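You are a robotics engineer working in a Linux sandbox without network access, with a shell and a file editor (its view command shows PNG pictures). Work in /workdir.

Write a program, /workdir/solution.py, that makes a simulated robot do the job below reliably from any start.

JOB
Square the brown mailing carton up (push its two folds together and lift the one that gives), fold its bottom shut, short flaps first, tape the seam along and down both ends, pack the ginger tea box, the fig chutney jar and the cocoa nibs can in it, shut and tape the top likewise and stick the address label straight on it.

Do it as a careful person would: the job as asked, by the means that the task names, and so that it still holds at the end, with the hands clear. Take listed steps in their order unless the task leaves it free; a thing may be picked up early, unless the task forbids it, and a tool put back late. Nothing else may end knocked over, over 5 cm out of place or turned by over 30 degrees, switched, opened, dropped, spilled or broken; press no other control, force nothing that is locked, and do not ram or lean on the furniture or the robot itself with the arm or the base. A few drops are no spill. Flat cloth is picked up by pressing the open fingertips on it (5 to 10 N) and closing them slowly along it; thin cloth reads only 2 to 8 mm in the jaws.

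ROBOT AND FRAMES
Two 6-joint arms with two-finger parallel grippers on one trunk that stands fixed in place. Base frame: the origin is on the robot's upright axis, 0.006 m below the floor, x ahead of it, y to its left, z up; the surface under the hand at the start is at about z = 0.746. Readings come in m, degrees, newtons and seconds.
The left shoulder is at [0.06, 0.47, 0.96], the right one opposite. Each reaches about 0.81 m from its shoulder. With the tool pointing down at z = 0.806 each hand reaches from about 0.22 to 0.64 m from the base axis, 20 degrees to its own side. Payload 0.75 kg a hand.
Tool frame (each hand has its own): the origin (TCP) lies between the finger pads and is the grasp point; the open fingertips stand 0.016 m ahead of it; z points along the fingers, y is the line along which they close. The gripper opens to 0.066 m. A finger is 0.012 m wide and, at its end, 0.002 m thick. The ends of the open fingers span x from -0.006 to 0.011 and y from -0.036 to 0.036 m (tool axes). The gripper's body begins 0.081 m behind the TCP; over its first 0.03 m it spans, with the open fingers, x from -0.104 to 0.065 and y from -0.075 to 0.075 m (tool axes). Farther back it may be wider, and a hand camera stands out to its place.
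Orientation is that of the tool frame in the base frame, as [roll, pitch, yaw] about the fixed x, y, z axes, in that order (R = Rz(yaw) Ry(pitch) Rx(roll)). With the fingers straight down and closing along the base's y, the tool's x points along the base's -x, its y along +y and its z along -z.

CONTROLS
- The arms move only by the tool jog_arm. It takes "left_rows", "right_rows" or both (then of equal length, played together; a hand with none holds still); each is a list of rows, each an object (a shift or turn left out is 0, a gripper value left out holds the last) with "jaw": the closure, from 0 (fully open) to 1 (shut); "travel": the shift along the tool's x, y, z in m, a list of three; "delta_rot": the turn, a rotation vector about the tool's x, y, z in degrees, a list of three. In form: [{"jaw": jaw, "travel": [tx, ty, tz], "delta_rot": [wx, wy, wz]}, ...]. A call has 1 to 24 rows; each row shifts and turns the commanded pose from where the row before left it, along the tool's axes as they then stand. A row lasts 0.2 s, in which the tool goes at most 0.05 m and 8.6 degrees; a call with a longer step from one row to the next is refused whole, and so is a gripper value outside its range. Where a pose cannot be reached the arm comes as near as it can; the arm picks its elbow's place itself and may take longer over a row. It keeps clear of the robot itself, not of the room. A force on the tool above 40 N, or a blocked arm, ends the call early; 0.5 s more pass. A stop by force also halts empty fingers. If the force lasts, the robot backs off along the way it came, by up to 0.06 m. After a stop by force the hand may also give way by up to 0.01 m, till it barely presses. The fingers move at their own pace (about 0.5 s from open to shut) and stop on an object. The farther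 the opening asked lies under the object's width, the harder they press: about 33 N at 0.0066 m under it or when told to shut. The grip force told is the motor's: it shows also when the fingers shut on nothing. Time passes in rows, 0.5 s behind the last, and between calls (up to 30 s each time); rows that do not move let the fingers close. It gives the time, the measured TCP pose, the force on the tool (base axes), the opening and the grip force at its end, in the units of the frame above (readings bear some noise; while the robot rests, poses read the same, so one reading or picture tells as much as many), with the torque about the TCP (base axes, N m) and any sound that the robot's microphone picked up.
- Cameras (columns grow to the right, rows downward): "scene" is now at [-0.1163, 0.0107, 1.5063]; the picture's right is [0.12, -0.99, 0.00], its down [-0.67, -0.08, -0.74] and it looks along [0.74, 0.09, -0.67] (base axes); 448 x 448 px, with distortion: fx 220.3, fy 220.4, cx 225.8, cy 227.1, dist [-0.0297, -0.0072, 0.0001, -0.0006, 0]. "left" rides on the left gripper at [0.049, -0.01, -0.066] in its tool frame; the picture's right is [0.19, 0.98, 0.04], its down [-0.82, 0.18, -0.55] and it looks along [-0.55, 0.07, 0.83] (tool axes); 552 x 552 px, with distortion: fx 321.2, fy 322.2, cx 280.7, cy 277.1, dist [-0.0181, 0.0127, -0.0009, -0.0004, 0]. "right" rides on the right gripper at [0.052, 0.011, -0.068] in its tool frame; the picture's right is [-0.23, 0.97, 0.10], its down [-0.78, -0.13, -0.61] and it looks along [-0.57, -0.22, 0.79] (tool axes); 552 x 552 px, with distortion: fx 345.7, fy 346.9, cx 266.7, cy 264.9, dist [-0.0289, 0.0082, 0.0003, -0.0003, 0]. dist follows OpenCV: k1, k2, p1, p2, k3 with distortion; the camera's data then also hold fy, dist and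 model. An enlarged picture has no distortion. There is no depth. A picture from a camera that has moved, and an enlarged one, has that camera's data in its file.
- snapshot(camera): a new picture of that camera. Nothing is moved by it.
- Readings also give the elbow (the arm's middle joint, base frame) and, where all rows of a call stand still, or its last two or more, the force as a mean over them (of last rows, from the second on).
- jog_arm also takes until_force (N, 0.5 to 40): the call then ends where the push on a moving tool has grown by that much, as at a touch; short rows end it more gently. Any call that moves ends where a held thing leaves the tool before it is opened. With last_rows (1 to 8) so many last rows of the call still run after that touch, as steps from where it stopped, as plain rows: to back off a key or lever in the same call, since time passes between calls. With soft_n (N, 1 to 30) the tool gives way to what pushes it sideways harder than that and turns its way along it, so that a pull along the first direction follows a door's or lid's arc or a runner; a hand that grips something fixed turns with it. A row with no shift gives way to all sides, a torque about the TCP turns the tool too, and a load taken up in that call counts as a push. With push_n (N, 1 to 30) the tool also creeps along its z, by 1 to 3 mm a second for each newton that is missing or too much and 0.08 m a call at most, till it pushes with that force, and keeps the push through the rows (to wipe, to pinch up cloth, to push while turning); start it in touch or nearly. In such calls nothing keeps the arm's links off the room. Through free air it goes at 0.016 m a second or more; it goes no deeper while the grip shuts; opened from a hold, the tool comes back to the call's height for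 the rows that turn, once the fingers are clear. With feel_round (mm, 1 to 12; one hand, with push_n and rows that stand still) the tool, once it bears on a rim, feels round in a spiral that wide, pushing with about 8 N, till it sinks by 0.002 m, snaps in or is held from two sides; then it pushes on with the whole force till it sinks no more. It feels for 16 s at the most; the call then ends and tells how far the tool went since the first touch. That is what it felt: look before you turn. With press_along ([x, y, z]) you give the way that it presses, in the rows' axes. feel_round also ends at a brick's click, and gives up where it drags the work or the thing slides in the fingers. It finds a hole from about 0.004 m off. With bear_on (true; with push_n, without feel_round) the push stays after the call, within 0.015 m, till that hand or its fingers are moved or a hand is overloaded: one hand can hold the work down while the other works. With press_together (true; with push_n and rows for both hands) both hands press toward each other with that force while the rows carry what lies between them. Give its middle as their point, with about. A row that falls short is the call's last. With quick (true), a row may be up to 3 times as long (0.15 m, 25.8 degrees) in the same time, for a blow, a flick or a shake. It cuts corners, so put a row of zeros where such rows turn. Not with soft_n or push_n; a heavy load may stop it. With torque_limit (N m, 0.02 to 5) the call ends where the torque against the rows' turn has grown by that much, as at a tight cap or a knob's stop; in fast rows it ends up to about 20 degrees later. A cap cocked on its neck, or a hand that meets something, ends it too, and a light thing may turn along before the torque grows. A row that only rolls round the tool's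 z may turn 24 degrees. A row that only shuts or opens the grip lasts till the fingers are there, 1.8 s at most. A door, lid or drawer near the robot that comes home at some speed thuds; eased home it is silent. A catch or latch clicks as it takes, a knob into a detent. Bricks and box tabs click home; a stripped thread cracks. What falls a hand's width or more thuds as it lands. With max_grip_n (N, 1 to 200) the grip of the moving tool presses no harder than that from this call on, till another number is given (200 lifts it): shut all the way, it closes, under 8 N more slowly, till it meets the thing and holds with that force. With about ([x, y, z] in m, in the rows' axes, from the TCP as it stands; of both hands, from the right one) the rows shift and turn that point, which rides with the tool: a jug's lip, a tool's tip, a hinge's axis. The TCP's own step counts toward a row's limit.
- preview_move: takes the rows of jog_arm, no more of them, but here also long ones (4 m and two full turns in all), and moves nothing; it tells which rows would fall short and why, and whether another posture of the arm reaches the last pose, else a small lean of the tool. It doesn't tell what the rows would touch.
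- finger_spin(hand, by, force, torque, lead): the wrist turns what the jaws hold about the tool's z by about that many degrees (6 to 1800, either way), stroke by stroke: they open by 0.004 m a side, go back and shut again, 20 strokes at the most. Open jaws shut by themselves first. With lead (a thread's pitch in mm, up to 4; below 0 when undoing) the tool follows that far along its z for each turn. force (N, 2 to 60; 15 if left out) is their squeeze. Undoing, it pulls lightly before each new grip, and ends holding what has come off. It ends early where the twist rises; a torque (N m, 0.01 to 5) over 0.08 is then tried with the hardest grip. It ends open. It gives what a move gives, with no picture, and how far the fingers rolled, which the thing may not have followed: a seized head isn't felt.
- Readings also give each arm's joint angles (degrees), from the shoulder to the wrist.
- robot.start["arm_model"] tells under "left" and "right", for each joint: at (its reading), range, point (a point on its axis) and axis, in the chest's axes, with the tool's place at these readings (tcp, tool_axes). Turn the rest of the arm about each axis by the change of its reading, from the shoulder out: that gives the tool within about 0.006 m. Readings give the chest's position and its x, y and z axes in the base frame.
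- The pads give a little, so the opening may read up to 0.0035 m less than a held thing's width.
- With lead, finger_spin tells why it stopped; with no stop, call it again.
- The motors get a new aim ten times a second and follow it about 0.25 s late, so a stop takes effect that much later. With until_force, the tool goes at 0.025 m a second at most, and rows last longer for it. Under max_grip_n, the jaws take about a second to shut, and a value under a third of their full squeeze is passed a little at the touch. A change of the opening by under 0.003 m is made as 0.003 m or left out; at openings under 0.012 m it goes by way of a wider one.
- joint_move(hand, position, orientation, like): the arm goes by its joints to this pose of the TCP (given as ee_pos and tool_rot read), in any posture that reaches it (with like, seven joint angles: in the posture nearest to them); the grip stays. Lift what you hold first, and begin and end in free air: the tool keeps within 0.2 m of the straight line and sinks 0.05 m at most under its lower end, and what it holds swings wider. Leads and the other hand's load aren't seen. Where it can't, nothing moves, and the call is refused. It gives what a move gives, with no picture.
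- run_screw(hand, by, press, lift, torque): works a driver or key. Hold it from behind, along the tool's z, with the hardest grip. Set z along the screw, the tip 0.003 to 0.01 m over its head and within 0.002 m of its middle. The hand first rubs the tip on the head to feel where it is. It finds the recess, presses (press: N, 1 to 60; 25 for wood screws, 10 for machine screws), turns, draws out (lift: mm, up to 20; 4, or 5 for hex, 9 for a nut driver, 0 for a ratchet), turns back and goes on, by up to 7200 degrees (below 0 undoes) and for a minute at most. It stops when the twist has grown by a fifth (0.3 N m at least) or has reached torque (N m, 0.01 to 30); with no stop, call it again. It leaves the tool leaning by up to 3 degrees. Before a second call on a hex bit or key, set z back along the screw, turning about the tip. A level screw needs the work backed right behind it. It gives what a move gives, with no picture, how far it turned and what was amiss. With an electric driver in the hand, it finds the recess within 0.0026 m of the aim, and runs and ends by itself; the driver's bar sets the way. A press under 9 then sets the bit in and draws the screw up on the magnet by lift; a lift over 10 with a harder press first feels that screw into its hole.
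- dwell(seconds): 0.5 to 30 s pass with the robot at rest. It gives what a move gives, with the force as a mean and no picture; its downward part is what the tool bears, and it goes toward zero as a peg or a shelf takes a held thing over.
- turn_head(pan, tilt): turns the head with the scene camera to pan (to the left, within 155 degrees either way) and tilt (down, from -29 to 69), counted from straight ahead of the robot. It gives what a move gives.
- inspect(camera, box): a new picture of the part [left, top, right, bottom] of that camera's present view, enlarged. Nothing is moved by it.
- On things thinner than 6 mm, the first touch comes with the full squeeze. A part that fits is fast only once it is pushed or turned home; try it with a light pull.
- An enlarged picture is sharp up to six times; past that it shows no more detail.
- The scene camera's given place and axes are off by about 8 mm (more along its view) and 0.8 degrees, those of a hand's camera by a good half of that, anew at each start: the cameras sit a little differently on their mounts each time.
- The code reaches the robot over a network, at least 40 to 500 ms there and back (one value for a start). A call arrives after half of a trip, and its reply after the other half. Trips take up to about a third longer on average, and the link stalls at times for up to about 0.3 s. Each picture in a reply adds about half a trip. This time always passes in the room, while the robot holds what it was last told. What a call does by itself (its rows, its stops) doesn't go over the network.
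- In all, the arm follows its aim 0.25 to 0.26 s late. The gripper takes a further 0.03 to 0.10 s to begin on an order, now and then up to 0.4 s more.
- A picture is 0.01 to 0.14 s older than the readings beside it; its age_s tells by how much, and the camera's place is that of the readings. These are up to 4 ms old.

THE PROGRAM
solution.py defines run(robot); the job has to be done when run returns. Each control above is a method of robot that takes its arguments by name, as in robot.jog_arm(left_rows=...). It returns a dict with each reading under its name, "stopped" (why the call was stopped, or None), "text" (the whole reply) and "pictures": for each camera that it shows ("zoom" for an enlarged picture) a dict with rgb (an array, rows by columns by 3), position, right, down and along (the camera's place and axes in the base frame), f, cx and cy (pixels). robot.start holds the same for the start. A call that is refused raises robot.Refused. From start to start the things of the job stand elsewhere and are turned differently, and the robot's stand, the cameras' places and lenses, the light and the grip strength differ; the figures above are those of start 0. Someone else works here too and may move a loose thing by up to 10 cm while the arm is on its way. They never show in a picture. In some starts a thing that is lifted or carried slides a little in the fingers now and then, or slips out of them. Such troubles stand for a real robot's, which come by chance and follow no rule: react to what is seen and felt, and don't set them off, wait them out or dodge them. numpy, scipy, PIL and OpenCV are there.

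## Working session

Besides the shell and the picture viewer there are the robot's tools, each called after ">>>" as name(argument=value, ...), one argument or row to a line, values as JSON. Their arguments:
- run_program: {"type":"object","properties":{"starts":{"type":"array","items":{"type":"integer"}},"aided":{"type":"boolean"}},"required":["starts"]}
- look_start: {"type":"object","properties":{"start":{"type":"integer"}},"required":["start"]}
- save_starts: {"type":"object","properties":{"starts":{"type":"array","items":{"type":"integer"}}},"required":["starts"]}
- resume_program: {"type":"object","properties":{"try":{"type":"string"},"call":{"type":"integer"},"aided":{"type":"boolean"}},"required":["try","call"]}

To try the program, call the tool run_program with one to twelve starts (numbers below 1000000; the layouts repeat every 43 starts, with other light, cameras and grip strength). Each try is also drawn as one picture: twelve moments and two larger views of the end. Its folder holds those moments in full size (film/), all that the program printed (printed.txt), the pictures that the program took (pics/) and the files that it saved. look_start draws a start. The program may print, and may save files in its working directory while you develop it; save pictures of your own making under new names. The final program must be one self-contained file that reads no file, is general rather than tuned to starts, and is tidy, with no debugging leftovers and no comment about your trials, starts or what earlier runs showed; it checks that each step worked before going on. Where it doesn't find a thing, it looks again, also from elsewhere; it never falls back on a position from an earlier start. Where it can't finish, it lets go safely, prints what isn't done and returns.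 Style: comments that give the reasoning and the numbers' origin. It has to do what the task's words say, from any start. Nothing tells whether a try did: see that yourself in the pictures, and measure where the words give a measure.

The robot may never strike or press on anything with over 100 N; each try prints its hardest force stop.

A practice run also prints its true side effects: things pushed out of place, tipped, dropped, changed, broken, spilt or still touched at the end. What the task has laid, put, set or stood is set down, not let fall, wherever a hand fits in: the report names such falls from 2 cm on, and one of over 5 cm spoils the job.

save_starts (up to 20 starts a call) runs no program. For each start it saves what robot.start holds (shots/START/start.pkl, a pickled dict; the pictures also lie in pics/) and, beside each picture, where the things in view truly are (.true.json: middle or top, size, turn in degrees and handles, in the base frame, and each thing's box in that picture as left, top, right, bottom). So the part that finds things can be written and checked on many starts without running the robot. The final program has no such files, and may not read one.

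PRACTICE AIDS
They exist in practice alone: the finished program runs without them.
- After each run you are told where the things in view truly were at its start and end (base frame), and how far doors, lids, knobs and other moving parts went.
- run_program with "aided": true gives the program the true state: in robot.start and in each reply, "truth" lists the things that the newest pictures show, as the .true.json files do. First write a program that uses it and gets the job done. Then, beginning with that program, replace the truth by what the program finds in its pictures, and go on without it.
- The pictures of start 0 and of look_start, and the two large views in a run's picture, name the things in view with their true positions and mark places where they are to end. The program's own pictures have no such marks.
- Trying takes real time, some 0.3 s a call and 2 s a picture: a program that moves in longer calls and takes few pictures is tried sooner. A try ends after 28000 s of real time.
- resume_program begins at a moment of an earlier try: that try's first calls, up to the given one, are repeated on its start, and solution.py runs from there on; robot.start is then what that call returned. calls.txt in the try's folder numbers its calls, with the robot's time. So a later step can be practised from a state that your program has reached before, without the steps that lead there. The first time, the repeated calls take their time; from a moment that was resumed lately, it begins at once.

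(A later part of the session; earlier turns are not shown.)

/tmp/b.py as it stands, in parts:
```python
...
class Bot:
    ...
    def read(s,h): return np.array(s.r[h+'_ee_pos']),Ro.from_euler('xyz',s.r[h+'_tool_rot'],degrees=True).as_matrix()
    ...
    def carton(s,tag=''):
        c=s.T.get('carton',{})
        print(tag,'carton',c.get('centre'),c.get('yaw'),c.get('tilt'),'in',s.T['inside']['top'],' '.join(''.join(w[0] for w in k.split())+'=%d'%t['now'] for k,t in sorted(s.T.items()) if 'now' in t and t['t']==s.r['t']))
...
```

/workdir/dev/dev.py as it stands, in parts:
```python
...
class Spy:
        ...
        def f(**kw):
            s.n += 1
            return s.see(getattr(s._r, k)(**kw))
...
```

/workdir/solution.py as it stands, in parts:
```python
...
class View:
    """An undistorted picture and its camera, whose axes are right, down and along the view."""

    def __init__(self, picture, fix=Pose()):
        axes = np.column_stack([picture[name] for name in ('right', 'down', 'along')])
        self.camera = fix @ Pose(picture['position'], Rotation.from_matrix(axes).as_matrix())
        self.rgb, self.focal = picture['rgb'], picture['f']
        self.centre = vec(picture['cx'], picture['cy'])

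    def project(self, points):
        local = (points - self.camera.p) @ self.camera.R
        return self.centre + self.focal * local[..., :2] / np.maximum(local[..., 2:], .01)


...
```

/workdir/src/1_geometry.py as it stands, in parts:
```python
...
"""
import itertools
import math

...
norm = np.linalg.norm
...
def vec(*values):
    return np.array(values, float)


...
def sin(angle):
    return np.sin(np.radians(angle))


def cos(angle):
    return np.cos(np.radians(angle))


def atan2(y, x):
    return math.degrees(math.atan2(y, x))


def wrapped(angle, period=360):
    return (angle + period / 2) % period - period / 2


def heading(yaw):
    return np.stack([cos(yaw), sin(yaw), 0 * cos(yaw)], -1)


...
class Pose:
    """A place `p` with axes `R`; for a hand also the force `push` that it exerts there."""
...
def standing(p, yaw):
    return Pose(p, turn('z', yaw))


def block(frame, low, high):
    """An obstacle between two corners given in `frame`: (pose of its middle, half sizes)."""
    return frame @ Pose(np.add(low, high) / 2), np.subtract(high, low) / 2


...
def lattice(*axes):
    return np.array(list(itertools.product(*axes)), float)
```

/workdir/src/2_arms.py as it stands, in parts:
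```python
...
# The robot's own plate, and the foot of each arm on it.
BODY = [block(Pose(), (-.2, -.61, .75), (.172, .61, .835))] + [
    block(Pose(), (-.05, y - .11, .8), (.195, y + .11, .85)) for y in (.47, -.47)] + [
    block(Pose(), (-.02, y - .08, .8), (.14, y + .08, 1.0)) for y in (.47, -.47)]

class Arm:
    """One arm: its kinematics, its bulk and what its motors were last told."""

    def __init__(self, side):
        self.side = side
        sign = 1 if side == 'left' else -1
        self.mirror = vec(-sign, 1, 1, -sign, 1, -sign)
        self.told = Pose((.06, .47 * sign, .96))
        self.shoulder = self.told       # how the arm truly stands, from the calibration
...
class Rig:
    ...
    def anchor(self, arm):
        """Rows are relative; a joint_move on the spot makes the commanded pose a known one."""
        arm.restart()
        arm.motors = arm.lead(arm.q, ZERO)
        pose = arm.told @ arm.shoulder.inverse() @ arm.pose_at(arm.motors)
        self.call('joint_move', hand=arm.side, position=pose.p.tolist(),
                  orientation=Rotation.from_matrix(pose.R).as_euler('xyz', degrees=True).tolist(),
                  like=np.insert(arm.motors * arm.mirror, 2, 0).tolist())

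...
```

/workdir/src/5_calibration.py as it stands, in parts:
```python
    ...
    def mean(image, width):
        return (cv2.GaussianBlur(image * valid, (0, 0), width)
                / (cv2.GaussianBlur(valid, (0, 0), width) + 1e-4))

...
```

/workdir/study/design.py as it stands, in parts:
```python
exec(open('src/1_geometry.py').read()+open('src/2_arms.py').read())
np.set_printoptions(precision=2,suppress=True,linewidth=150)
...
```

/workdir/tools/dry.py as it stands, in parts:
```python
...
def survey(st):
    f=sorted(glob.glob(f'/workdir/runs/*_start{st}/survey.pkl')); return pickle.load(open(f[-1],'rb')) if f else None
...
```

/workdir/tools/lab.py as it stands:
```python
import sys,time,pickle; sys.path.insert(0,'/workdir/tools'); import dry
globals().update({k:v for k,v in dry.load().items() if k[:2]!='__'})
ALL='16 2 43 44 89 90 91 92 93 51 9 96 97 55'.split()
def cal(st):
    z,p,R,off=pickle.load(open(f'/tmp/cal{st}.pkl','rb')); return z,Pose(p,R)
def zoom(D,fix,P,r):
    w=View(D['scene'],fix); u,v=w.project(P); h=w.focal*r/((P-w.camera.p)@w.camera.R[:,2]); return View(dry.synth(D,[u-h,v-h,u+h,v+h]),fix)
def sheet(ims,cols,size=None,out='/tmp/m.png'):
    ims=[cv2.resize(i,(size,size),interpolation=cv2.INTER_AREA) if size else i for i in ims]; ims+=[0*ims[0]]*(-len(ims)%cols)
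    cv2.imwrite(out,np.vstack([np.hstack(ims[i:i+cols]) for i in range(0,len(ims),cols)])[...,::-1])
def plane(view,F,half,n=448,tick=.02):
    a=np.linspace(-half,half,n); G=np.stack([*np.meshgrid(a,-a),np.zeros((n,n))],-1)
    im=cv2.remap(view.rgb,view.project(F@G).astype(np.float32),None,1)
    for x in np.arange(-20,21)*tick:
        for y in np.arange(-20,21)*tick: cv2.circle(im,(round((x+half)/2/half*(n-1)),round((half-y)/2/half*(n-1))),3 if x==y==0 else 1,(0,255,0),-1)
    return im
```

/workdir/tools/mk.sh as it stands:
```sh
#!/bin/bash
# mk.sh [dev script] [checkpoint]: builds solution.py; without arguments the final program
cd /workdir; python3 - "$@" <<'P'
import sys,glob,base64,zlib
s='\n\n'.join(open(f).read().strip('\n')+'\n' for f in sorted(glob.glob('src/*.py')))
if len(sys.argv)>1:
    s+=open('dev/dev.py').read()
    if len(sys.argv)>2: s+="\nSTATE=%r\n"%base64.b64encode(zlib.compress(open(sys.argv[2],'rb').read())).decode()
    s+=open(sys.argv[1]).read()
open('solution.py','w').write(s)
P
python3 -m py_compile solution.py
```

View /tmp/m.png

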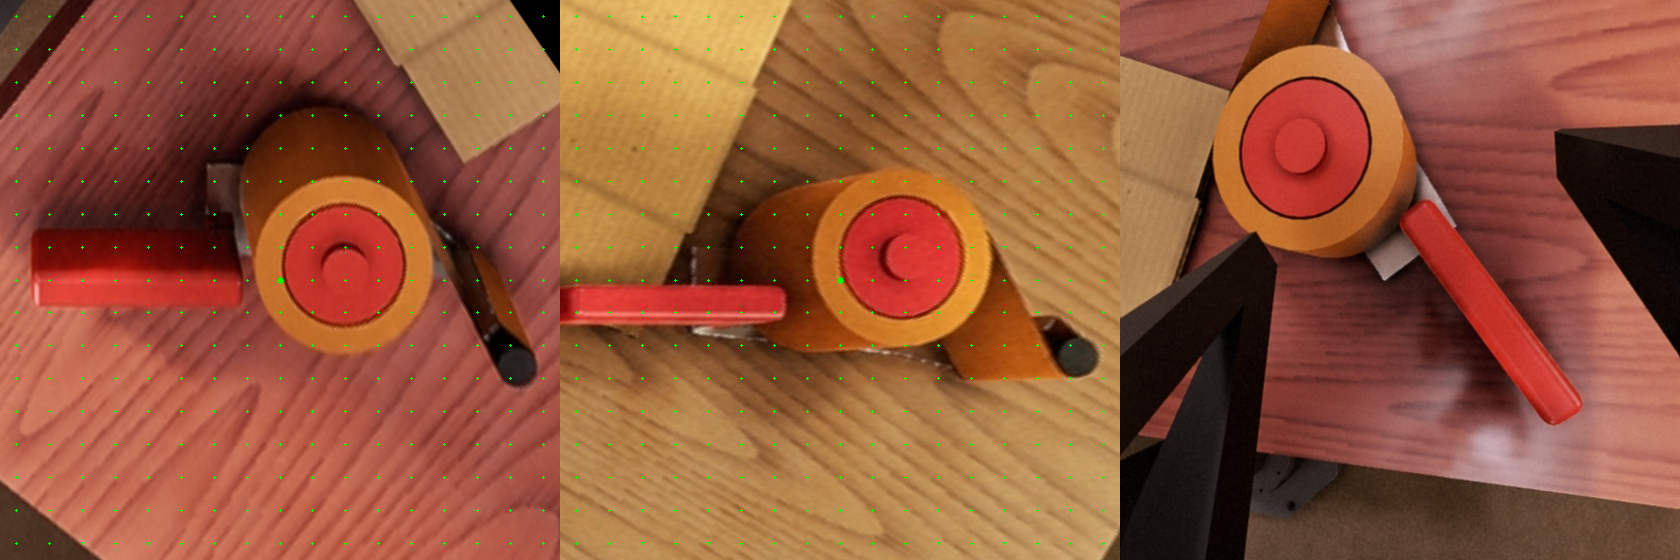

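```bash
cd /workdir && cat > src/3_pictures.py <<'E'
# ---------------------------------------------------------------------------------- pictures

# Light and colour cast vary so much that the table can have the hue of the tea box or of the
# jar's lid. So things are found by their outlines, and a colour only has to be plausible:
# these are generous ranges of green / red, blue / green and brightness.
COLOURS = {'red': ((0, .55, 60), (.6, 1.5, 255)), 'yellow': ((.72, 0, 100), (1.15, .7, 255)),
           'pale': ((.78, .78, 100), (1.25, 1.3, 255)), 'dark': ((.65, .65, 0), (2, 2, 130))}
DIRECTIONS = 12


class View:
    """An undistorted picture and its camera, whose axes are right, down and along the view."""

    def __init__(self, picture, fix=Pose()):
        axes = np.column_stack([picture[name] for name in ('right', 'down', 'along')])
        self.camera = fix @ Pose(picture['position'], Rotation.from_matrix(axes).as_matrix())
        self.rgb, self.focal = picture['rgb'], picture['f']
        self.centre = vec(picture['cx'], picture['cy'])
        self.hidden = np.pad(np.zeros(np.subtract(self.rgb.shape[:2], 2), np.uint8), 1, constant_values=1)

    def project(self, points):
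        local = (points - self.camera.p) @ self.camera.R
        return self.centre + self.focal * local[..., :2] / np.maximum(local[..., 2:], .01)

    def scale(self, points):
        """Pixels per metre."""
        return self.focal / np.maximum((points - self.camera.p) @ self.camera.R[:, 2], .01)

    def index(self, pixels):
        rows, columns = self.hidden.shape
        return (np.clip(pixels[..., 1] + .5, 0, rows - 1).astype(int),
                np.clip(pixels[..., 0] + .5, 0, columns - 1).astype(int))

    def hide(self, blocks=(), middles=(), radii=()):
        """Marks what blocks and balls cover: there, a missing edge says nothing."""
        for pose, half in blocks:
            corners = self.project(pose @ (lattice(*[(-1, 1)] * 3) * half))
            cv2.fillConvexPoly(self.hidden, cv2.convexHull(np.int32(corners)), 1)
        for middle, radius in zip(middles, radii):
            cv2.circle(self.hidden, np.int32(self.project(middle)), int(radius * self.scale(middle)), 1, -1)

    @functools.cached_property
    def tints(self):
        red, green, blue = cv2.split(cv2.blur(np.float32(self.rgb), (5, 5)) + 1)
        return np.dstack([green / red, blue / green, np.maximum(red, blue)])

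    def likeness(self, colour, pixels):
        """From 0 to 1, how well the pixels pass for one of COLOURS."""
        tints = self.tints[self.index(pixels)]
        return np.exp(-(((tints - np.clip(tints, *COLOURS[colour])) / (.1, .12, 30)) ** 2).sum(-1))

    @functools.cached_property
    def edges(self):
        """For each direction and pixel, how far off the nearest faint and the nearest clear edge
        of that direction lie. Hue counts double, as shadows and glints have none."""
        lab = cv2.cvtColor(np.float32(self.rgb) / 255, cv2.COLOR_RGB2Lab) * np.float32([1, 2, 1.5])
        lab = cv2.GaussianBlur(lab, (0, 0), 1)
        across, down = (cv2.Sobel(lab, -1, *order) for order in ((1, 0), (0, 1)))
        a, b = (cv2.GaussianBlur(part.sum(2), (0, 0), 1.5)
                for part in (2 * across * down, across ** 2 - down ** 2))
        direction = np.degrees(np.arctan2(a, b)) / 2 + 90
        found = [cv2.Canny(np.int16(10 * across), np.int16(10 * down), limit, 1.5 * limit, L2gradient=True)
                 for limit in (70, 200)]
        return np.array([np.dstack([cv2.distanceTransform(np.uint8((edge == 0) | (abs(wrapped(direction - angle, 180)) > 17)),
                                                          cv2.DIST_L2, 3) for edge in found])
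                         for angle in np.arange(DIRECTIONS) * 180 / DIRECTIONS]).clip(0, 1000)


class Outline:
    """Fits a model to a picture.

    A model is a function of its sizes that gives lines (colour or None, corners). A closed line
    is a face, and counts only from the side from which it runs anticlockwise. The model stands
    in `frame`, moved by x, y and yaw; `ranges` gives each of these and each size to be found,
    as (least, most) or as one number for either way.
    """

    def __init__(self, view, model, frame, **ranges):
        self.view, self.model, self.frame, self.names = view, model, frame, list(ranges)
        low, high = np.transpose([span if np.ndim(span) else (-span, span) for span in ranges.values()])
        self.middle, self.half = (low + high) / 2, (high - low) / 2
        lines, corners = self.corners(np.zeros((1, len(low))))
        ends = np.cumsum([len(line) for _, line in lines])
        self.lines = [(colour, line[0] is line[-1], end - len(line), end - 1)
                      for (colour, line), end in zip(lines, ends)]
        # Some 150 samples, spread evenly along the lines.
        lengths = norm(np.diff(corners[0], axis=0), axis=1)
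        lengths[ends[:-1] - 1] = 0
        counts = np.ceil(130 * lengths / lengths.sum()).astype(int)
        self.sides = np.repeat(np.arange(len(counts)), counts)
        self.shares = np.concatenate([(np.arange(n) + .5) / n for n in counts if n])[:, None]

    def values(self, guesses):
        """Guesses run from -1 to 1 over each range."""
        return dict(zip(self.names, (self.middle + self.half * guesses).T))

    def corners(self, guesses):
        sizes = self.values(guesses)
        x, y, yaw = (sizes.pop(name, np.zeros(1))[:, None] for name in ('x', 'y', 'yaw'))
        lines = self.model(**sizes)
        local = np.empty((3, len(guesses), sum(len(line) for _, line in lines)))
        for k, corner in enumerate(corner for _, line in lines for corner in line):
            local[0, :, k], local[1, :, k], local[2, :, k] = corner
        u, v, w = local
        return lines, self.frame @ np.dstack([x + u * cos(yaw) - v * sin(yaw),
                                              y + u * sin(yaw) + v * cos(yaw), w])

    def score(self, guesses, slack, unseen=.5):
        """For each guess, the share of its outline that lies within about `slack` pixels of an
        edge, less for wrong colours. Hidden parts count as middling, with the weight `unseen`."""
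        pixels = self.view.project(self.corners(guesses)[1])
        steps = np.diff(pixels, axis=1)
        weight, colours = np.ones(steps.shape[:2]), []
        for colour, closed, first, last in self.lines:
            points, runs = pixels[:, first:last], steps[:, first:last]
            if closed:
                area = (points[..., 1] * runs[..., 0] - points[..., 0] * runs[..., 1]).sum(1)
                weight[area < 0, first:last] = 0
            if colour:
                inside = .75 * points + .25 * points.mean(1, keepdims=True)
                colours.append(self.view.likeness(colour, inside[:, ::1 + (last - first) // 8]).mean(1))
        direction = np.rint(np.arctan2(steps[..., 1], steps[..., 0]) * DIRECTIONS / np.pi).astype(int)
        at = self.view.index(pixels[:, self.sides] + steps[:, self.sides] * self.shares)
        near = 1 / (1 + (self.view.edges[direction[:, self.sides] % DIRECTIONS, *at] / np.float32(slack)) ** 2)
        hidden = self.view.hidden[at]
        weight = weight[:, self.sides] * np.where(hidden, unseen, 1) + 1e-9
        share = (np.where(hidden, .3, (near[..., 0] + near[..., 1]) / 2) * weight).sum(1) / weight.sum(1)
        return share - .4 * (1 - np.mean(colours or [1], 0))

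    def fit(self):
        """Strews guesses over the ranges, then lets the best of them climb while the slack
        shrinks. Gives the pose, the sizes and the quality (0 to 1) of the winner."""
        dice, n = np.random.default_rng(0), len(self.names)
        pixels = self.view.project(self.corners(np.eye(n + 1, n) / 100)[1])
        moves = 100 * (pixels[:-1] - pixels[-1]).reshape(n, -1)

        def strides(slack):
            """Changes of the guess that move the outline by about the slack."""
            return np.linalg.cholesky(np.linalg.inv(moves @ moves.T / pixels.shape[1] / slack ** 2 + np.eye(n)))

        slack = max(4, norm(pixels[-1].std(0)) / 8)
        count = int(np.clip(np.prod(1.5 / np.diag(strides(slack))), 1000, 30000))
        guesses = dice.uniform(-1, 1, (count, n))
        scores = np.concatenate([self.score(guesses[k:k + 1000], slack) for k in range(0, count, 1000)])
        for slack, keep in zip(np.geomspace(slack, .5, 30), np.geomspace(60, 1, 30).astype(int)):
            guesses = guesses[np.argsort(-scores)[:keep]]
            shape = (keep, 10 + 200 // keep, n)
            jumps = dice.standard_t(2, shape) * dice.integers(0, 2, shape) * .6
            jumps[:, 0] = 0
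            tries = np.clip(guesses[:, None] + jumps @ strides(slack).T, -1, 1)
            marks = self.score(tries.reshape(-1, n), max(slack, 1.5)).reshape(shape[:2])
            guesses, scores = tries[np.arange(keep), marks.argmax(1)], marks.max(1)
        sizes = self.values(guesses[0])
        x, y, yaw = (sizes.pop(name, 0) for name in ('x', 'y', 'yaw'))
        self.best = guesses
        return SimpleNamespace(pose=self.frame @ standing((x, y, 0), yaw), **sizes,
                               quality=self.score(guesses, 2.5, unseen=.15)[0])
E
cat > src/4_things.py <<'E'
# -------------------------------------------------------------------------------- the things

# The carton. Its frame lies on the table under its middle, with x along the long walls, from
# the left hand to the right one, and y away from the robot. While it is flat or lies open on
# its side, that is the middle of the long wall that it rests on.
LENGTH, WIDTH, WALL, FLAP, CARD = .2208, .1503, .101, .075, .0035
END, SIDE, TUBE = LENGTH / 2, WIDTH / 2, WALL / 2 + FLAP
# The tape gun, lying on its side: x from the handle to the nose, z up from the tape's middle.
GUN_HALF = .029
ROLL, ROLL_RADIUS = vec(.04, .0095, 0), .053
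ROLLER, ROLLER_RADIUS = vec(.1415, -.0505, 0), .012
HANDLE = vec(-.0936, -.017, 0)
# The label lies on the feeder's top and juts out at its -y side.
FEEDER_TOP, LABEL_WIDTH, LABEL_LENGTH, LABEL_EDGE = .075, .076, .114, -.083


def face(*corners, colour=None):
    return colour, [*corners, corners[0]]


def line(*corners):
    return None, corners


def rectangle(x0, x1, y0, y1, z):
    return [(x0, y0, z), (x1, y0, z), (x1, y1, z), (x0, y1, z)]


def circle(x, y, z, radius, angles=range(0, 360, 20)):
    return [(x + radius * cos(angle), y + radius * sin(angle), z) for angle in angles]


def walls(x0, x1, y0, y1, z0, z1):
    low, high = rectangle(x0, x1, y0, y1, z0), rectangle(x0, x1, y0, y1, z1)
    return [face(low[k - 1], low[k], high[k], high[k - 1]) for k in range(4)]


def cuboid(x0, x1, y0, y1, z0, z1, colour=None):
    return [face(*rectangle(x0, x1, y0, y1, z1), colour=colour), *walls(x0, x1, y0, y1, z0, z1)]


def flat_carton():
    """The upper layer: a short wall and a long one, with slots between their flaps."""
    crease, short = WIDTH - END, TUBE - CARD
    return [line(*[(x, y * side, z) for x, y, z in corners]) for side in (1, -1) for corners in (
        [(-END, 0, .007), (-END, WALL / 2, .007), (CARD - END, WALL / 2, .008), (CARD - END, short, .008),
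         (crease - CARD, short, .013), (crease - CARD, WALL / 2, .013)],
        [(crease + CARD, WALL / 2, .013), (crease + CARD, TUBE, .013), (END + WIDTH - CARD, TUBE, .013),
         (END + WIDTH - CARD, WALL / 2, .013), (END + WIDTH, WALL / 2, .013), (END + WIDTH, 0, .013)])]


def tape_gun(top=.025, grip=.0115, nose=.028, x0=-.1535, x1=-.0337):
    return [face(*circle(*ROLL[:2], top, ROLL_RADIUS)),
            face(*circle(*ROLL[:2], top, .037), colour='red'),
            # The small roller tells most about the turn when the handle is hidden: it counts twice.
            *[face(*circle(*ROLLER[:2], nose, ROLLER_RADIUS), colour='dark')] * 2,
            face(*rectangle(x0, x1, -.028, -.006, grip))]


def feeder(edge=LABEL_EDGE, front=-.052, back=.055):
    return [*cuboid(-.059, .059, front, back, 0, FEEDER_TOP, 'dark'),
            *[face(*rectangle(-LABEL_WIDTH / 2, LABEL_WIDTH / 2, edge, edge + LABEL_LENGTH, FEEDER_TOP),
                   colour='pale')] * 2]


def leaflet():
    return [face((0, .21, 0), (0, -.21, 0), (.19, -.21, .265), (.19, .21, .265), colour='pale')]


def tea_box(length, width, height):
    return cuboid(-length / 2, length / 2, -width / 2, width / 2, 0, height, 'red')


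def round_body(radius, height):
    """The sides and the foot of an upright cylinder, seen from its -x side."""
    return line((0, radius, height), *circle(0, 0, 0, radius, range(90, 271, 20)), (0, -radius, height))


def jar(width, height, lid=.9):
    return [face(*circle(0, 0, height, lid * width / 2), colour='yellow'), round_body(width / 2, .65 * height)]


def can(width, height):
    return [face(*circle(0, 0, height, width / 2), colour='pale'), round_body(width / 2, height)]
E
sed -i 's/^import itertools/import functools\nimport itertools/; s/^import math/import math\nfrom types import SimpleNamespace/' src/1_geometry.py
cat >> dev/dev.py <<'E'
def drawn(o):
    im = o.view.rgb.copy(); im[o.view.hidden > 0] = im[o.view.hidden > 0] // 2 + np.uint8([0, 0, 60]); px = o.view.project(o.corners(o.best)[1])[0]
    for _, closed, a, b in o.lines:
        p = px[a:b + 1]; d = np.diff(p, axis=0)
        if not closed or (p[:-1, 1] * d[:, 0] - p[:-1, 0] * d[:, 1]).sum() > 0: cv2.polylines(im, [np.int32(p * 16)], False, (0, 255, 0), 1, cv2.LINE_AA, 4)
    return im
E
cat > /tmp/f.py <<'E'
exec(open('/workdir/tools/lab.py').read())
ims=[]; S={}
for st in sys.argv[1:]:
    D=dry.survey(st); z,fix=cal(st); T=D['T1']; yaw=T['inside']['yaw']
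    T['flat']=dict(centre=vec(*T['back wall']['centre'])-heading(yaw)*.1503,yaw=yaw); T['leaflet']=dict(centre=T['leaflet']['centre']-heading(T['leaflet']['yaw']+90)*.095,yaw=T['leaflet']['yaw']+90)
    for n,m,r,k in(('flat',flat_carton,.28,{}),('red tape gun',tape_gun,.18,dict(grip=(0,.03),nose=(.02,.035),x0=(-.17,-.14),x1=(-.05,-.02))),('label feeder',feeder,.12,dict(front=(-.065,-.04),back=(.04,.07))),('leaflet',leaflet,.33,{}),
        ('ginger tea box',tea_box,.09,dict(length=(.075,.098),width=(.038,.052),height=(.052,.07))),('fig chutney jar',jar,.09,dict(width=(.047,.057),height=(.06,.073),lid=(.7,1.05))),('cocoa nibs can',can,.09,dict(width=(.046,.062),height=(.062,.084)))):
        p=vec(*T[n]['centre'][:2],z+.029*(m is tape_gun)); v=zoom(D,fix,p+Z*.04,r); v.hide(BODY)
        rd=m in(jar,can); F=standing(p,atan2(*(p-v.camera.p)[1::-1]) if rd else T[n]['yaw']); t=time.time()
        o=Outline(v,m,F,x=.03,y=.03,**({} if rd else dict(yaw=15)),**k); f=o.fit(); ims.append(drawn(o))
        sz=[1000*getattr(f,a) for a in k]
        if 'height' in k: sz=[1000*(getattr(f,a)-T[n]['size'][i]) for a,i in(('length',0),('width',1),('height',2)) if a in k]+sz[2:]*(m is jar)
        S.setdefault(n,[]).append([time.time()-t,f.quality*100,*(f.pose.p-p)[:2]*1000,wrapped(f.pose.yaw-F.yaw),*sz])
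np.set_printoptions(precision=1)
for n,a in S.items(): print(n,np.mean(a,0),np.std(a,0))
sheet(ims[:21],7,280)
E
tools/mk.sh dev/collect.py; python3 /tmp/f.py 89 9 55 43 90 93
```

```text
flat [ 0.2 91.   0.3  0.9  0.1] [0.  2.1 4.8 1.3 0.3]
red tape gun [   0.3   84.6   -1.     0.5    0.8   11.9   28.8 -151.3  -21.8] [0.  1.6 5.4 1.1 0.6 1.4 0.4 8.4 3.5]
label feeder [  0.2  75.5   2.1   1.4   0.1 -49.6  56.5] [0.  3.6 3.4 1.9 0.5 1.  1. ]
leaflet [  0.2  66.5 -21.1   7.5  -1.6] [ 0.   5.4 11.1  9.3  1.3]
ginger tea box [ 0.2 91.5  2.9  1.7 -0.3 -0.8 -0.6 -2.2] [0.  3.9 5.2 1.1 0.4 0.7 1.  3.8]
fig chutney jar [  0.2  83.5   4.4   1.3   0.    1.1  -4.  841.7] [0.  5.6 3.8 1.3 0.  0.3 0.2 4.4]
cocoa nibs can [ 0.2 90.2  5.   2.7  0.   0.9 -4.7] [0.  3.  3.6 1.2 0.  0.2 0.7]
```

View /tmp/m.png

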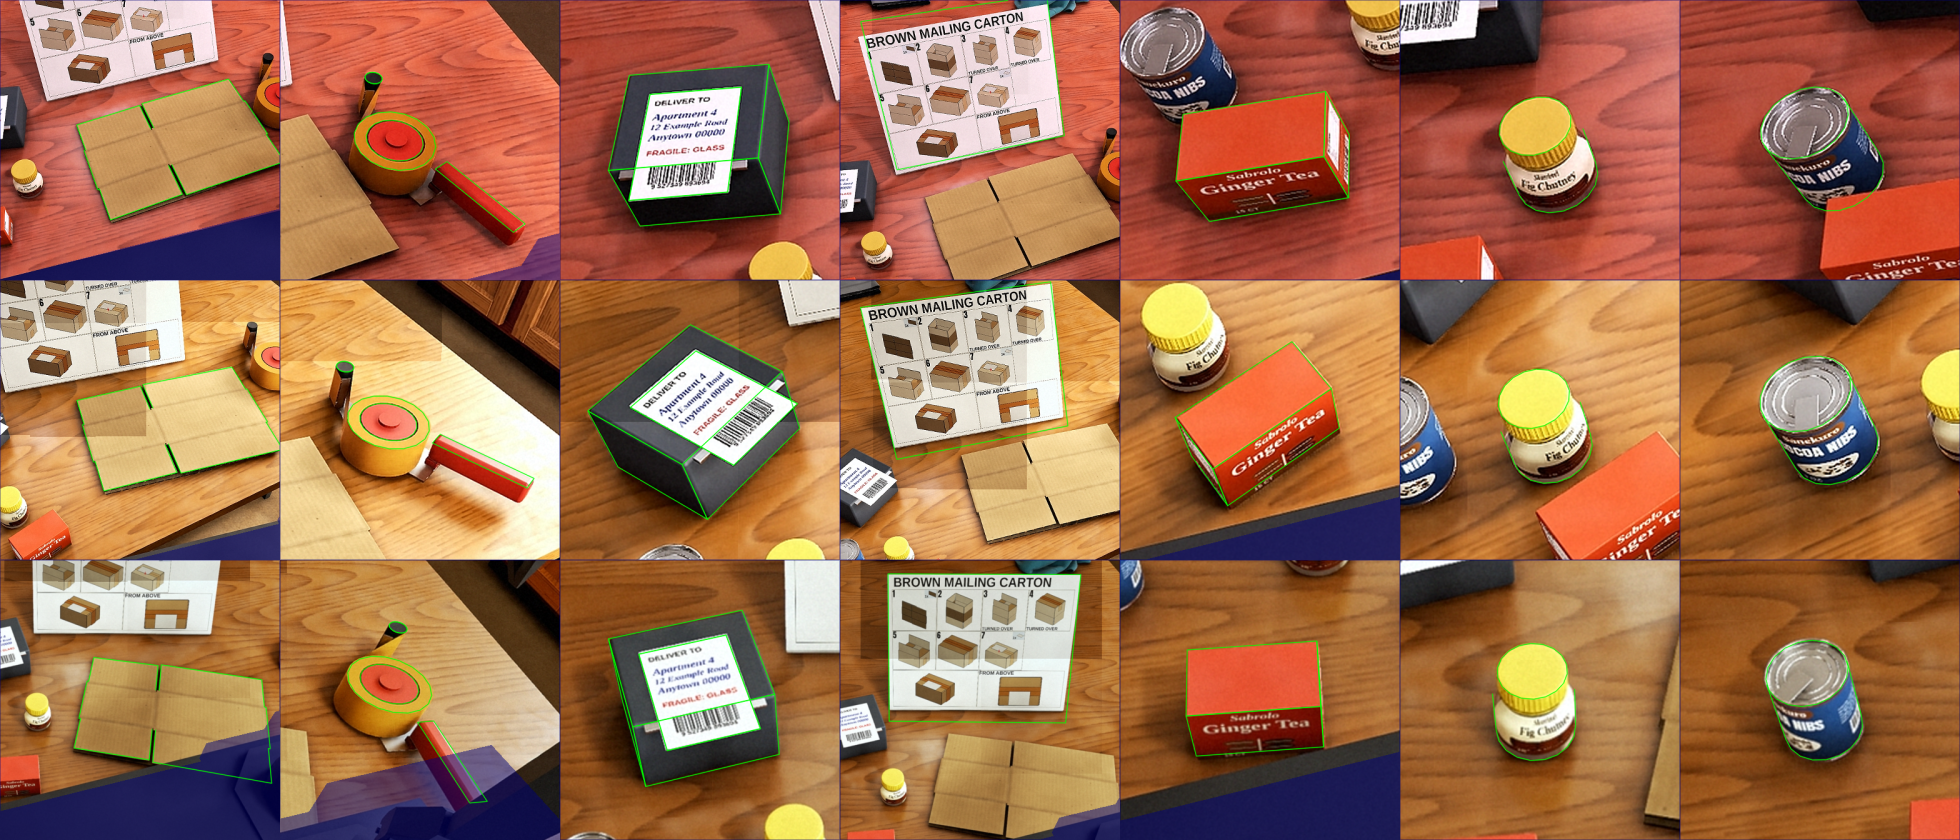

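```bash
cd /workdir && python3 - <<'E'
s=open('src/2_arms.py').read()
a=s.index("BODY = ["); b=s.index("class Arm")
s=s[:a]+"""BODY = [block(Pose(), (-.2, -.61, .75), (.182, .61, .835))] + [
    block(Pose((.06, y, .8)), (-half, -half, 0), (half, half, height))
    for y in (.47, -.47) for half, height in ((.075, .12), (.055, .19))]


"""+s[b:]
open('src/2_arms.py','w').write(s)
s=open('src/3_pictures.py').read()
s=s.replace("np.geomspace(60, 1, 30).astype(int)","np.geomspace(80, 4, 30).astype(int)").replace("10 + 200 // keep","10 + 500 // keep")
s=s.replace("""        sizes = self.values(guesses[0])
""","""        guesses = guesses[[scores.argmax()]]
        sizes = self.values(guesses[0])
""")
open('src/3_pictures.py','w').write(s)
s=open('src/4_things.py').read()
s=s.replace("def tape_gun(top=.025, grip=.0115, nose=.028, x0=-.1535, x1=-.0337):","def tape_gun():").replace("ROLL[:2], top,","ROLL[:2], .025,").replace("nose, ROLLER_RADIUS","GUN_HALF, ROLLER_RADIUS").replace("face(*rectangle(x0, x1, -.028, -.006, grip))]","*cuboid(-.1535, -.022, -.028, -.006, -.02, .012)]")
s=s.replace("def feeder(edge=LABEL_EDGE, front=-.052, back=.055):","def feeder(edge=LABEL_EDGE):").replace("front, back, 0,","-.05, .0565, 0,")
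s=s.replace("def jar(width, height, lid=.9):","def jar(width, height):").replace("lid * width / 2",".42 * width").replace("*circle(0, 0, 0, radius, range","*circle(0, 0, .0045, radius, range").replace("The sides and the foot of","The sides and the rounded foot of")
s=s.replace("def leaflet():","def leaflet(deep=.19, top=.265, half=.21):").replace("(0, .21, 0), (0, -.21, 0), (.19, -.21, .265), (.19, .21, .265)","(0, half, 0), (0, -half, 0), (deep, -half, top), (deep, half, top)")
open('src/4_things.py','w').write(s)
s=open('/tmp/f.py').read()
s=s.replace("dict(grip=(0,.03),nose=(.02,.035),x0=(-.17,-.14),x1=(-.05,-.02))","{}").replace("dict(front=(-.065,-.04),back=(.04,.07))","{}").replace("leaflet,.33,{}","leaflet,.38,dict(deep=(.1,.22),top=(.2,.3),half=(.19,.23))")
open('/tmp/f.py','w').write(s)
E
tools/mk.sh dev/collect.py; python3 /tmp/f.py 89 9 55 43 90 93 16 2 51; for i in 21 22 23; do echo "### e$i"; cat old/e$i.py; done
```

```text
### e21
def run(robot):
    b=begin(robot); zt=b.zt
    M,u,v=boxpose(b); M0=M.copy()
    def look(tag,P=None,r=.17):
        b.zoom(M0+Z*.17-u*.04 if P is None else P,r); b.carton(tag); b.st('right')
    top=.1255+.054
    g=b.g=true_grasp(b)
    S=M+Z*(top+.012)
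    b.by('left',Z*.04-u*.2)
    b.go('right',gun_at(S+u*.01,-u,105,g,-2*Z),v=.005,w=3); look('105')
    b.go('right',gun_at(S-u*.01,-u,120,g,-2*Z),v=.005,w=3); look('120')
    b.go('right',gun_at(S-u*.02,-u,128,g,-2*Z),v=.005,w=3); look('128')
    b.go('right',gun_at(S-u*.03,-u,135,g,-2*Z),v=.005,w=3); look('135'); true_grasp(b)
    b.go('right',gun_at(S-u*.04,-u,141,g,-2*Z),v=.005,w=3); look('141')
    b.go('right',gun_at(S-u*.05,-u,148,g,-2*Z),v=.005,w=3); look('148')
    b.go('right',gun_at(S-u*.06+Z*.004,-u,155,g,-2*Z),v=.005,w=3); look('155'); true_grasp(b)
    b.go('right',gun_at(S-u*.06+Z*.04,-u,155,g,3*Z),v=.005,w=3); look('lift')
### e22
def run(robot):
    b=begin(robot); zt=b.zt
    M,u,v=boxpose(b); M0=M.copy()
    def look(tag,P=None,r=.17):
        b.zoom(M0+Z*.19-u*.07 if P is None else P,r); print(tag,b.T['inside']['top'])
    top=.1255+.054
    g=b.g=true_grasp(b)
    S=M+Z*(top+.012)
    b.by('left',Z*.04-u*.3)
    b.go('right',gun_at(S+u*.01,-u,90,g,-2*Z),v=.005,w=3)
    for k in range(3,14):
        r=b.go('right',gun_at(S+u*.01+Z*.01*k,-u,90,g,3*Z),v=.005,w=3); print('lift',k)
        if k==6: look('6')
        if 'snap' in r['text']: break
    look('snapped')
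    b.go('right',gun_at(S+u*.0+Z*.02,-u,95,g,3*Z),v=.02)
    b.go('right',gun_at(S+u*.0,-u,95,g,-2*Z),gun_at(S-u*.11,-u,105,g,-2*Z),v=.005,w=3); look('second')
    b.go('right',gun_at(S-u*.13,-u,105,g,3*Z),v=.005,w=3)
    ck(b,'edge')
    for k in range(14,24):
        r=b.go('right',gun_at(S-u*.01*k,-u,105,g,3*Z),v=.005,w=3); print('on',k)
        if k==16: look('16')
        if 'snap' in r['text']: break
    look('snapped')
### e23
def run(robot):
    b=begin(robot); zt=b.zt
    M,u,v=boxpose(b); M0=M.copy()
    top=.1255+.054
    g=b.g=true_grasp(b)
    p,R=camera_pose(b,'left',M-u*.114+Z*.15,unit(u*.8+v*.5-Z*.1),.3,Z)
    jgo(b,'left',near('left',p,R,b.qd['left']))
    def look(tag):
        b.snap('left'); b.zoom(M-u*.114+Z*.16,.09,'left'); print(tag,b.T['inside']['top']); b.st('right'); g=true_grasp(b)
        p,R=b.pose('right'); G=R@g[1].T; P=p+G@(ROLLER-g[0]); print('   roller-wall',(P-boxpose(b)[0])@u+.126,'h',P[2]-zt-top)
    S=M+Z*(top+.012)
    b.go('right',gun_at(S-u*.135,-u,75,g,3*Z),v=.005,w=3); look('70')
    b.go('right',gun_at(S-u*.135-Z*.02,-u,73,g,3*Z),v=.003,w=3); look('down')
    b.go('right',gun_at(S-u*.12-Z*.03,-u,70,g,3*Z),v=.003,w=3); look('in')
    b.go('right',gun_at(S-u*.11-Z*.045,-u,70,g,3*Z),v=.003,w=3); look('in')
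    b.go('right',gun_at(S-u*.10-Z*.06,-u,68,g,3*Z),v=.003,w=3); look('in')
    b.go('right',gun_at(S-u*.135-Z*.04,-u,75,g,3*Z),gun_at(S-u*.135+Z*.07,-u,90,g,3*Z),v=.005,w=3); look('off')Traceback (most recent call last):
  File "/tmp/f.py", line 10, in <module>
    o=Outline(v,m,F,x=.03,y=.03,**({} if rd else dict(yaw=15)),**k); f=o.fit(); ims.append(drawn(o))
  File "/workdir/solution.py", line 550, in __init__
    lines, corners = self.corners(np.zeros((1, len(low))))
                     ~~~~~~~~~~~~^^^^^^^^^^^^^^^^^^^^^^^^^
  File "/workdir/solution.py", line 568, in corners
    lines = self.model(**sizes)
TypeError: jar() got an unexpected keyword argument 'lid'
```

```bash
cd /workdir && sed -i 's/,lid=(.7,1.05)//' /tmp/f.py; python3 /tmp/f.py 89 9 55 43 90 93 16 2 51; for i in 18 20; do echo "### e$i"; cat old/e$i.py; done
```

```text
flat [ 0.3 91.2  1.1 -0.1  0. ] [0.  1.4 4.4 2.2 0.4]
red tape gun [ 0.5 77.7 -1.1 -0.1  0.9] [0.  2.6 6.2 1.9 0.4]
label feeder [ 0.3 75.3  2.1  0.2 -0.1] [0.  3.1 3.1 3.2 0.8]
leaflet [  0.2  98.7   4.5  -1.3   0.  151.1 263.2 211.8] [0.  0.7 4.5 2.7 0.5 1.8 1.1 0.3]
ginger tea box [ 0.3 89.   3.5  0.6 -0.2 -0.4 -0.4 -2.6] [0.  5.  4.4 2.4 0.3 1.  0.8 3.8]
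fig chutney jar [ 0.3 86.   5.7  0.3  0.   1.3 -5.1] [0.  4.  3.7 2.6 0.  0.3 1.8]
cocoa nibs can [ 0.3 89.5  2.2  0.5  0.   0.6 -0.9] [0.  3.2 3.2 2.7 0.  0.3 1. ]
### e18
def run(robot):
    b=begin(robot); zt=b.zt
    M,u,v=boxpose(b); M0=M.copy()
    def look(tag,P=None,r=.22):
        b.zoom(M0+Z*.2+u*.05 if P is None else P,r); b.carton(tag); b.st('left'); b.st('right'); t=b.T.get('red tape gun'); print('   ',t and (t['centre'],t['handles'],t['yaw'],t['tilt'],t['t']),[k for k in b.T if 'tape' in k])
    top=.1255+.054
    b.by('right',Z*.05+u*.15,jaw=0)
    g=b.g=gun_grasp(0,-.042); P=gun_lying(A(.431,-.574,.766),-35,g)
    enter(b,'right',[P],.15); b.go('right',up(P,.05)); b.go('right',P,v=.01); b.grip('right',1); b.st('right')
    b.by('right',Z*.27,v=.025)
    RL=frame(lean(u,60),v); hold=lambda d,f: at(M-u*.06+Z*(top+d),RL,LOW,-Z*f)
    b.go('left',b.des['left'][0]+Z*.02,hold(.09,0),jaw=0); b.go('left',hold(.045,0),hold(0,5),hold(0,12),v=.008); look('held',b.des['right'][0])
    S=M+u*.126+Z*(top-.05)
    way=[gun_at(S+u*.03,-u,80,g),gun_at(S-u*.13+Z*.06,-u,80,g)]
    enter2(b,'right',[gun_at(S+u*.15+v*.05,-u,50,g)]+way,.05,.08); b.go('right',way[0]); look('over')
    ck(b,'over')
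    M,u,v=boxpose(b); S=M+u*.126+Z*(top-.05)
    b.go('right',gun_at(S,-u,80,g,-1*u+3*Z),v=.005); look('wall')
    b.go('right',gun_at(S+Z*.05,-u,80,g,-1*u+3*Z),v=.005); look('up')
    ck(b,'up')
    b.go('right',gun_at(S+Z*.062-u*.012,-u,80,g,-1*Z),gun_at(S+Z*.062-u*.08,-u,80,g,-3*Z),v=.005); look('top')
    ck(b,'top')
### e20
def run(robot):
    b=begin(robot); zt=b.zt
    M,u,v=boxpose(b); M0=M.copy()
    def look(tag,P=None,r=.12):
        b.zoom(M0+Z*.17+u*.1 if P is None else P,r); b.carton(tag); b.st('right'); true_grasp(b); print('    tq',b.r['right_wrist_torque'])
    top=.1255+.054
    g=b.g=true_grasp(b)
    S=M+u*.126+Z*(top-.05)
    b.go('right',gun_at(S,-u,80,g,-2*u+3*Z),gun_at(S-u*.010,-u,80,g,-3*u+3*Z),v=.005); look('wall')
    b.go('right',gun_at(S+Z*.02-u*.010,-u,80,g,-3*u+5*Z),v=.005); look('up')
    b.go('right',gun_at(S+Z*.02-u*.018,-u,80,g,-4*u+5*Z),v=.005); look('wall')
    b.go('right',gun_at(S+Z*.045-u*.018,-u,80,g,-4*u+5*Z),v=.005); look('up')
    b.go('right',gun_at(S+Z*.05,-u,80,g,-1*u+5*Z),gun_at(S+Z*.062-u*.012,-u,80,g,0*Z),gun_at(S+Z*.062-u*.08,-u,80,g,-1*Z),v=.005); look('top')
    ck(b,'top')
    b.by('left',Z*.04-u*.1); look('left off')
    b.go('right',gun_at(S+Z*.062-u*.16,-u,80,g,-3*Z),v=.005); look('top2',M0+Z*.17,.2)
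    b.go('right',gun_at(S+Z*.08-u*.16,-u,80,g,3*Z),v=.005); look('lift',M0+Z*.17,.2)
    b.go('right',gun_at(S+Z*.10-u*.15,-u,80,g,3*Z),v=.005); look('lift',M0+Z*.17,.2)
    b.go('right',gun_at(S+Z*.10-u*.13,-u,80,g,3*Z),v=.005); look('back2',M0+Z*.17,.2)
    b.go('right',gun_at(S+Z*.10-u*.11,-u,80,g,3*Z),v=.005); look('back4',M0+Z*.17,.2)
    b.go('right',gun_at(S+Z*.10-u*.05,-u,80,g,3*Z),v=.005); look('back10',M0+Z*.17,.2)
```

```bash
cd /workdir && cat study/packopt.py; echo; cat old/e25.py; echo; cat old/e26.py
```

```text
exec(open('/workdir/dev/base.py').read())
import sys,itertools
def edges(P,E,n=4): return np.array([A(*P[a])+(A(*P[b])-P[a])*t for a,b in E for t in np.linspace(0,1,n)])
def cub(x,y,z): return np.array(list(itertools.product(x,y,z)))
def hand(hw):
    o=[]
    for s in(1,-1): o.append(edges([(-.003,s*(hw+.002),.016),(-.031,s*(hw+.027),-.05),(.009,s*(hw+.002),.016),(.033,s*(hw+.027),-.05),(.003,s*(hw+.002),.016),(.003,s*(hw+.027),-.05)],[(0,1),(2,3),(4,5)],6))
    o+=[cub((-.024,.026),(-.077,.077),(-.073,-.1)),cub((.068,),(-.005,.025),(-.07,-.09)),cub((-.04,.02),(-.025,.025),(-.1,-.12,-.14)),cub((-.03,.035),(-.035,.035),(-.15,-.17,-.19,-.21))]
    for s in(1,-1): o.append(edges([(-.04,s*.024,-.11),(-.1,s*.024,-.095),(-.12,s*.024,-.12)],[(0,1),(1,2)],5))
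    return np.vstack(o)
G={'tea':(.0455,.024,.056,.064),'jar':(.027,.027,.064,.068),'can':(.029,.029,.067,.078)}
def outline(g):
    a,b=G[g][:2]
    if g=='tea': return edges([(a,b,0),(-a,b,0),(-a,-b,0),(a,-b,0)],[(0,1),(1,2),(2,3),(3,0)],6)
    return np.array([hd(t)*a for t in range(0,360,20)])
H={g:hand(G[g][1]+.003) for g in G}; O={g:outline(g) for g in G}
def Rz(a): c,s=np.cos(a),np.sin(a); o=0*a; return np.stack([c,-s,o,s,c,o,o,o,o+1],-1).reshape(-1,3,3)
def Ry(a): c,s=np.cos(a),np.sin(a); o=0*a; return np.stack([c,o,s,o,o+1,o,-s,o,c],-1).reshape(-1,3,3)
def score(x,order):
    x=x.reshape(len(x),3,7); M=[]
    for i,g in enumerate(order):
        u,v,yaw,ln,eu,ev,off=x[:,i].T; W=Rz(rad(yaw)); R=W@Ry(rad(180-ln)); c=np.stack([u,v,0*u+.005],-1)
        p=c+Z*(G[g][2]-.010)+W[:,:,0]*off[:,None]*(g=='tea')
        P=np.concatenate([p[:,None]+H[g]@R.transpose(0,2,1),c[:,None]+O[g]@W.transpose(0,2,1)],1)
        e=np.stack([eu,ev,0*u+1],-1); P=(P[:,None]+e[:,None,None]*np.linspace(0,.18,7)[None,:,None,None]).reshape(len(x),-1,3)
        d=np.minimum(.1104-abs(P[...,0]),.0752-abs(P[...,1])); h=P[...,2]-.18
        M.append(np.where(h<0,d,np.hypot(np.maximum(d,0),h)).min(1))
        for j in range(i):
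            q=(P-np.c_[x[:,j,:2],0*u][:,None])@Rz(rad(x[:,j,2])); a,b,_,t=G[order[j]]
            if order[j]=='tea': k=abs(q[...,:2])-(a,b); d=np.linalg.norm(np.maximum(k,0),axis=-1)+np.minimum(k.max(-1),0)
            else: d=np.hypot(q[...,0],q[...,1])-a
            M.append(np.maximum(d,q[...,2]-t-.007).min(1)+.002)
    return np.array(M).T
rng=np.random.default_rng(int(sys.argv[1]))
lo=np.tile([-.08,-.05,-180,-10,-.3,-.3,-.015],3); hi=np.tile([.08,.05,180,42,.3,.3,.015],3)
for order in [('can','jar','tea'),('tea','can','jar'),('can','tea','jar')]*2:
    x=rng.uniform(lo,hi,(3000,21)); x[:,4::7]=x[:,5::7]=0
    f=lambda x: np.log(np.exp(-score(x,order)/.002).sum(1))
    m=x[np.argmin(np.concatenate([f(x[k:k+300]) for k in range(0,3000,300)]))]; C=np.diag(((hi-lo)*.07)**2)
    for it in range(150):
        x=np.clip(rng.multivariate_normal(m,C,200),lo,hi); el=x[np.argsort(f(x))[:40]]; C=.7*C+.3*(el-m).T@(el-m)/40; m=el.mean(0)
    print(order,np.round(score(m[None],order)*1000,1)); print(np.round(m.reshape(3,7)*[1000,1000,1,1,1,1,1000],2))

def run(robot):
    b=begin(robot); zt=b.zt=.737
    lab=A(*b.T['address label']['centre']); a=hd(b.T['address label']['yaw']); n=np.cross(Z,a)
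    def look(tag):
        b.snap('right'); P=b.des['left'][0]+n*.04; b.zoom(P,.08,'right'); t=b.T['address label']; print(tag,t['centre'],t.get('yaw'),t.get('tilt'),t['foot_top_z'],b.T['label feeder']['centre']); b.st('left')
    b.by('left',-n*.021+Z*.004)
    b.grip('left',1); look('shut')
    b.by('left',Z*.005-n*.008,v=.003); look('pull')
    b.by('left',Z*.01-n*.015,v=.003); look('pull')
    b.by('left',Z*.02-n*.02,v=.003); look('pull')
    b.by('left',Z*.03-n*.03,v=.005); look('free')
    ck(b,'free')
    b.go('left',(b.des['left'][0],frame(lean(n,90),-Z))); look('level')
    ck(b,'level')

def run(robot):
    b=begin(robot); c=b.T['carton']; zt=b.zt=.737
    u=hd(c['yaw']); v=np.cross(Z,u); C=A(*c['centre'][:2],zt)
    b.head(-15,52)
    P=A(.40,.06,1.05); out=[]
    p,R=camera_pose(b,'right',P-X*.07,Y,.33,Z); b.jm('right',p,R)
    for R,j in((frame(X,Z),0),(frame(X,Z),1),(frame(X,Y),0)):
        b.jm('left',P,R); b.grip('left',j); pic=b.snap('right'); z=b.zoom(P-X*.07,.14,'right'); out.append((true_cam(b,'right',z),b.pose('left')))
    pickle.dump(out,open('hand.pkl','wb'))
    def probe(h,*way):
        rows=[]; p0,R0=b.cmd[h]
        for p,R in way:
            rows.append({'travel':(R0.T@(p-p0)).tolist(),'delta_rot':Ro.from_matrix(R0.T@R).as_rotvec(degrees=True).tolist()}); p0,R0=p,R
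        print('probe',h,way[-1][0],b.robot.preview_move(**{h+'_rows':rows})['text'][:260].replace('\n',' | '))
    b.jm('left',A(.35,.2,1.0),DOWN); b.jm('right',A(.35,-.1,1.0),DOWN)
    probe('left',(A(.10,.1,1.0),DOWN),(A(.10,.1,.80),DOWN))
    probe('left',(A(.30,.1,.79),DOWN),(A(.10,.1,.79),DOWN))
    probe('left',(A(.35,.47,.79),DOWN),(A(.15,.47,.79),DOWN))
    probe('left',(A(.35,.47,.95),DOWN),(A(.12,.47,.95),DOWN))
    probe('left',(A(.35,.0,1.0),DOWN))
    probe('right',(A(.3,-.66,.9),DOWN),(A(.3,-.66,.76),DOWN),(A(.1,-.66,.76),DOWN))
    R=frame(lean(hd(-50),30),hd(40)); probe('left',(A(.26,.26,.9),R),(A(.26,.26,.76),R))
    b.jm('left',A(.3,.5,1.05),DOWN)
    def look(tag): b.zoom(C+u*.05,.3); b.carton(tag); b.st('right')
    R=frame(-Z,-u); G=C+u*.075+Z*.012
    enter2(b,'right',[at(G,R)],.02,.1); b.go('right',at(G,R,TIP,-6*Z),v=.005)
    b.go('right',at(G-X*.04,R,TIP,-6*Z-3*X),v=.005); look('drag')
    b.go('right',at(G-X*.04-Y*.03,rot(Z,15)@R,TIP,-6*Z-3*Y),v=.005,w=2); look('drag+turn')
    b.go('right',at(G-X*.04-Y*.03,R,TIP,-6*Z),v=.005,w=2); look('turn')
    b.go('right',at(G-X*.04+Y*.02,R,TIP,-6*Z+3*Y),v=.01,w=2); look('drag')
```

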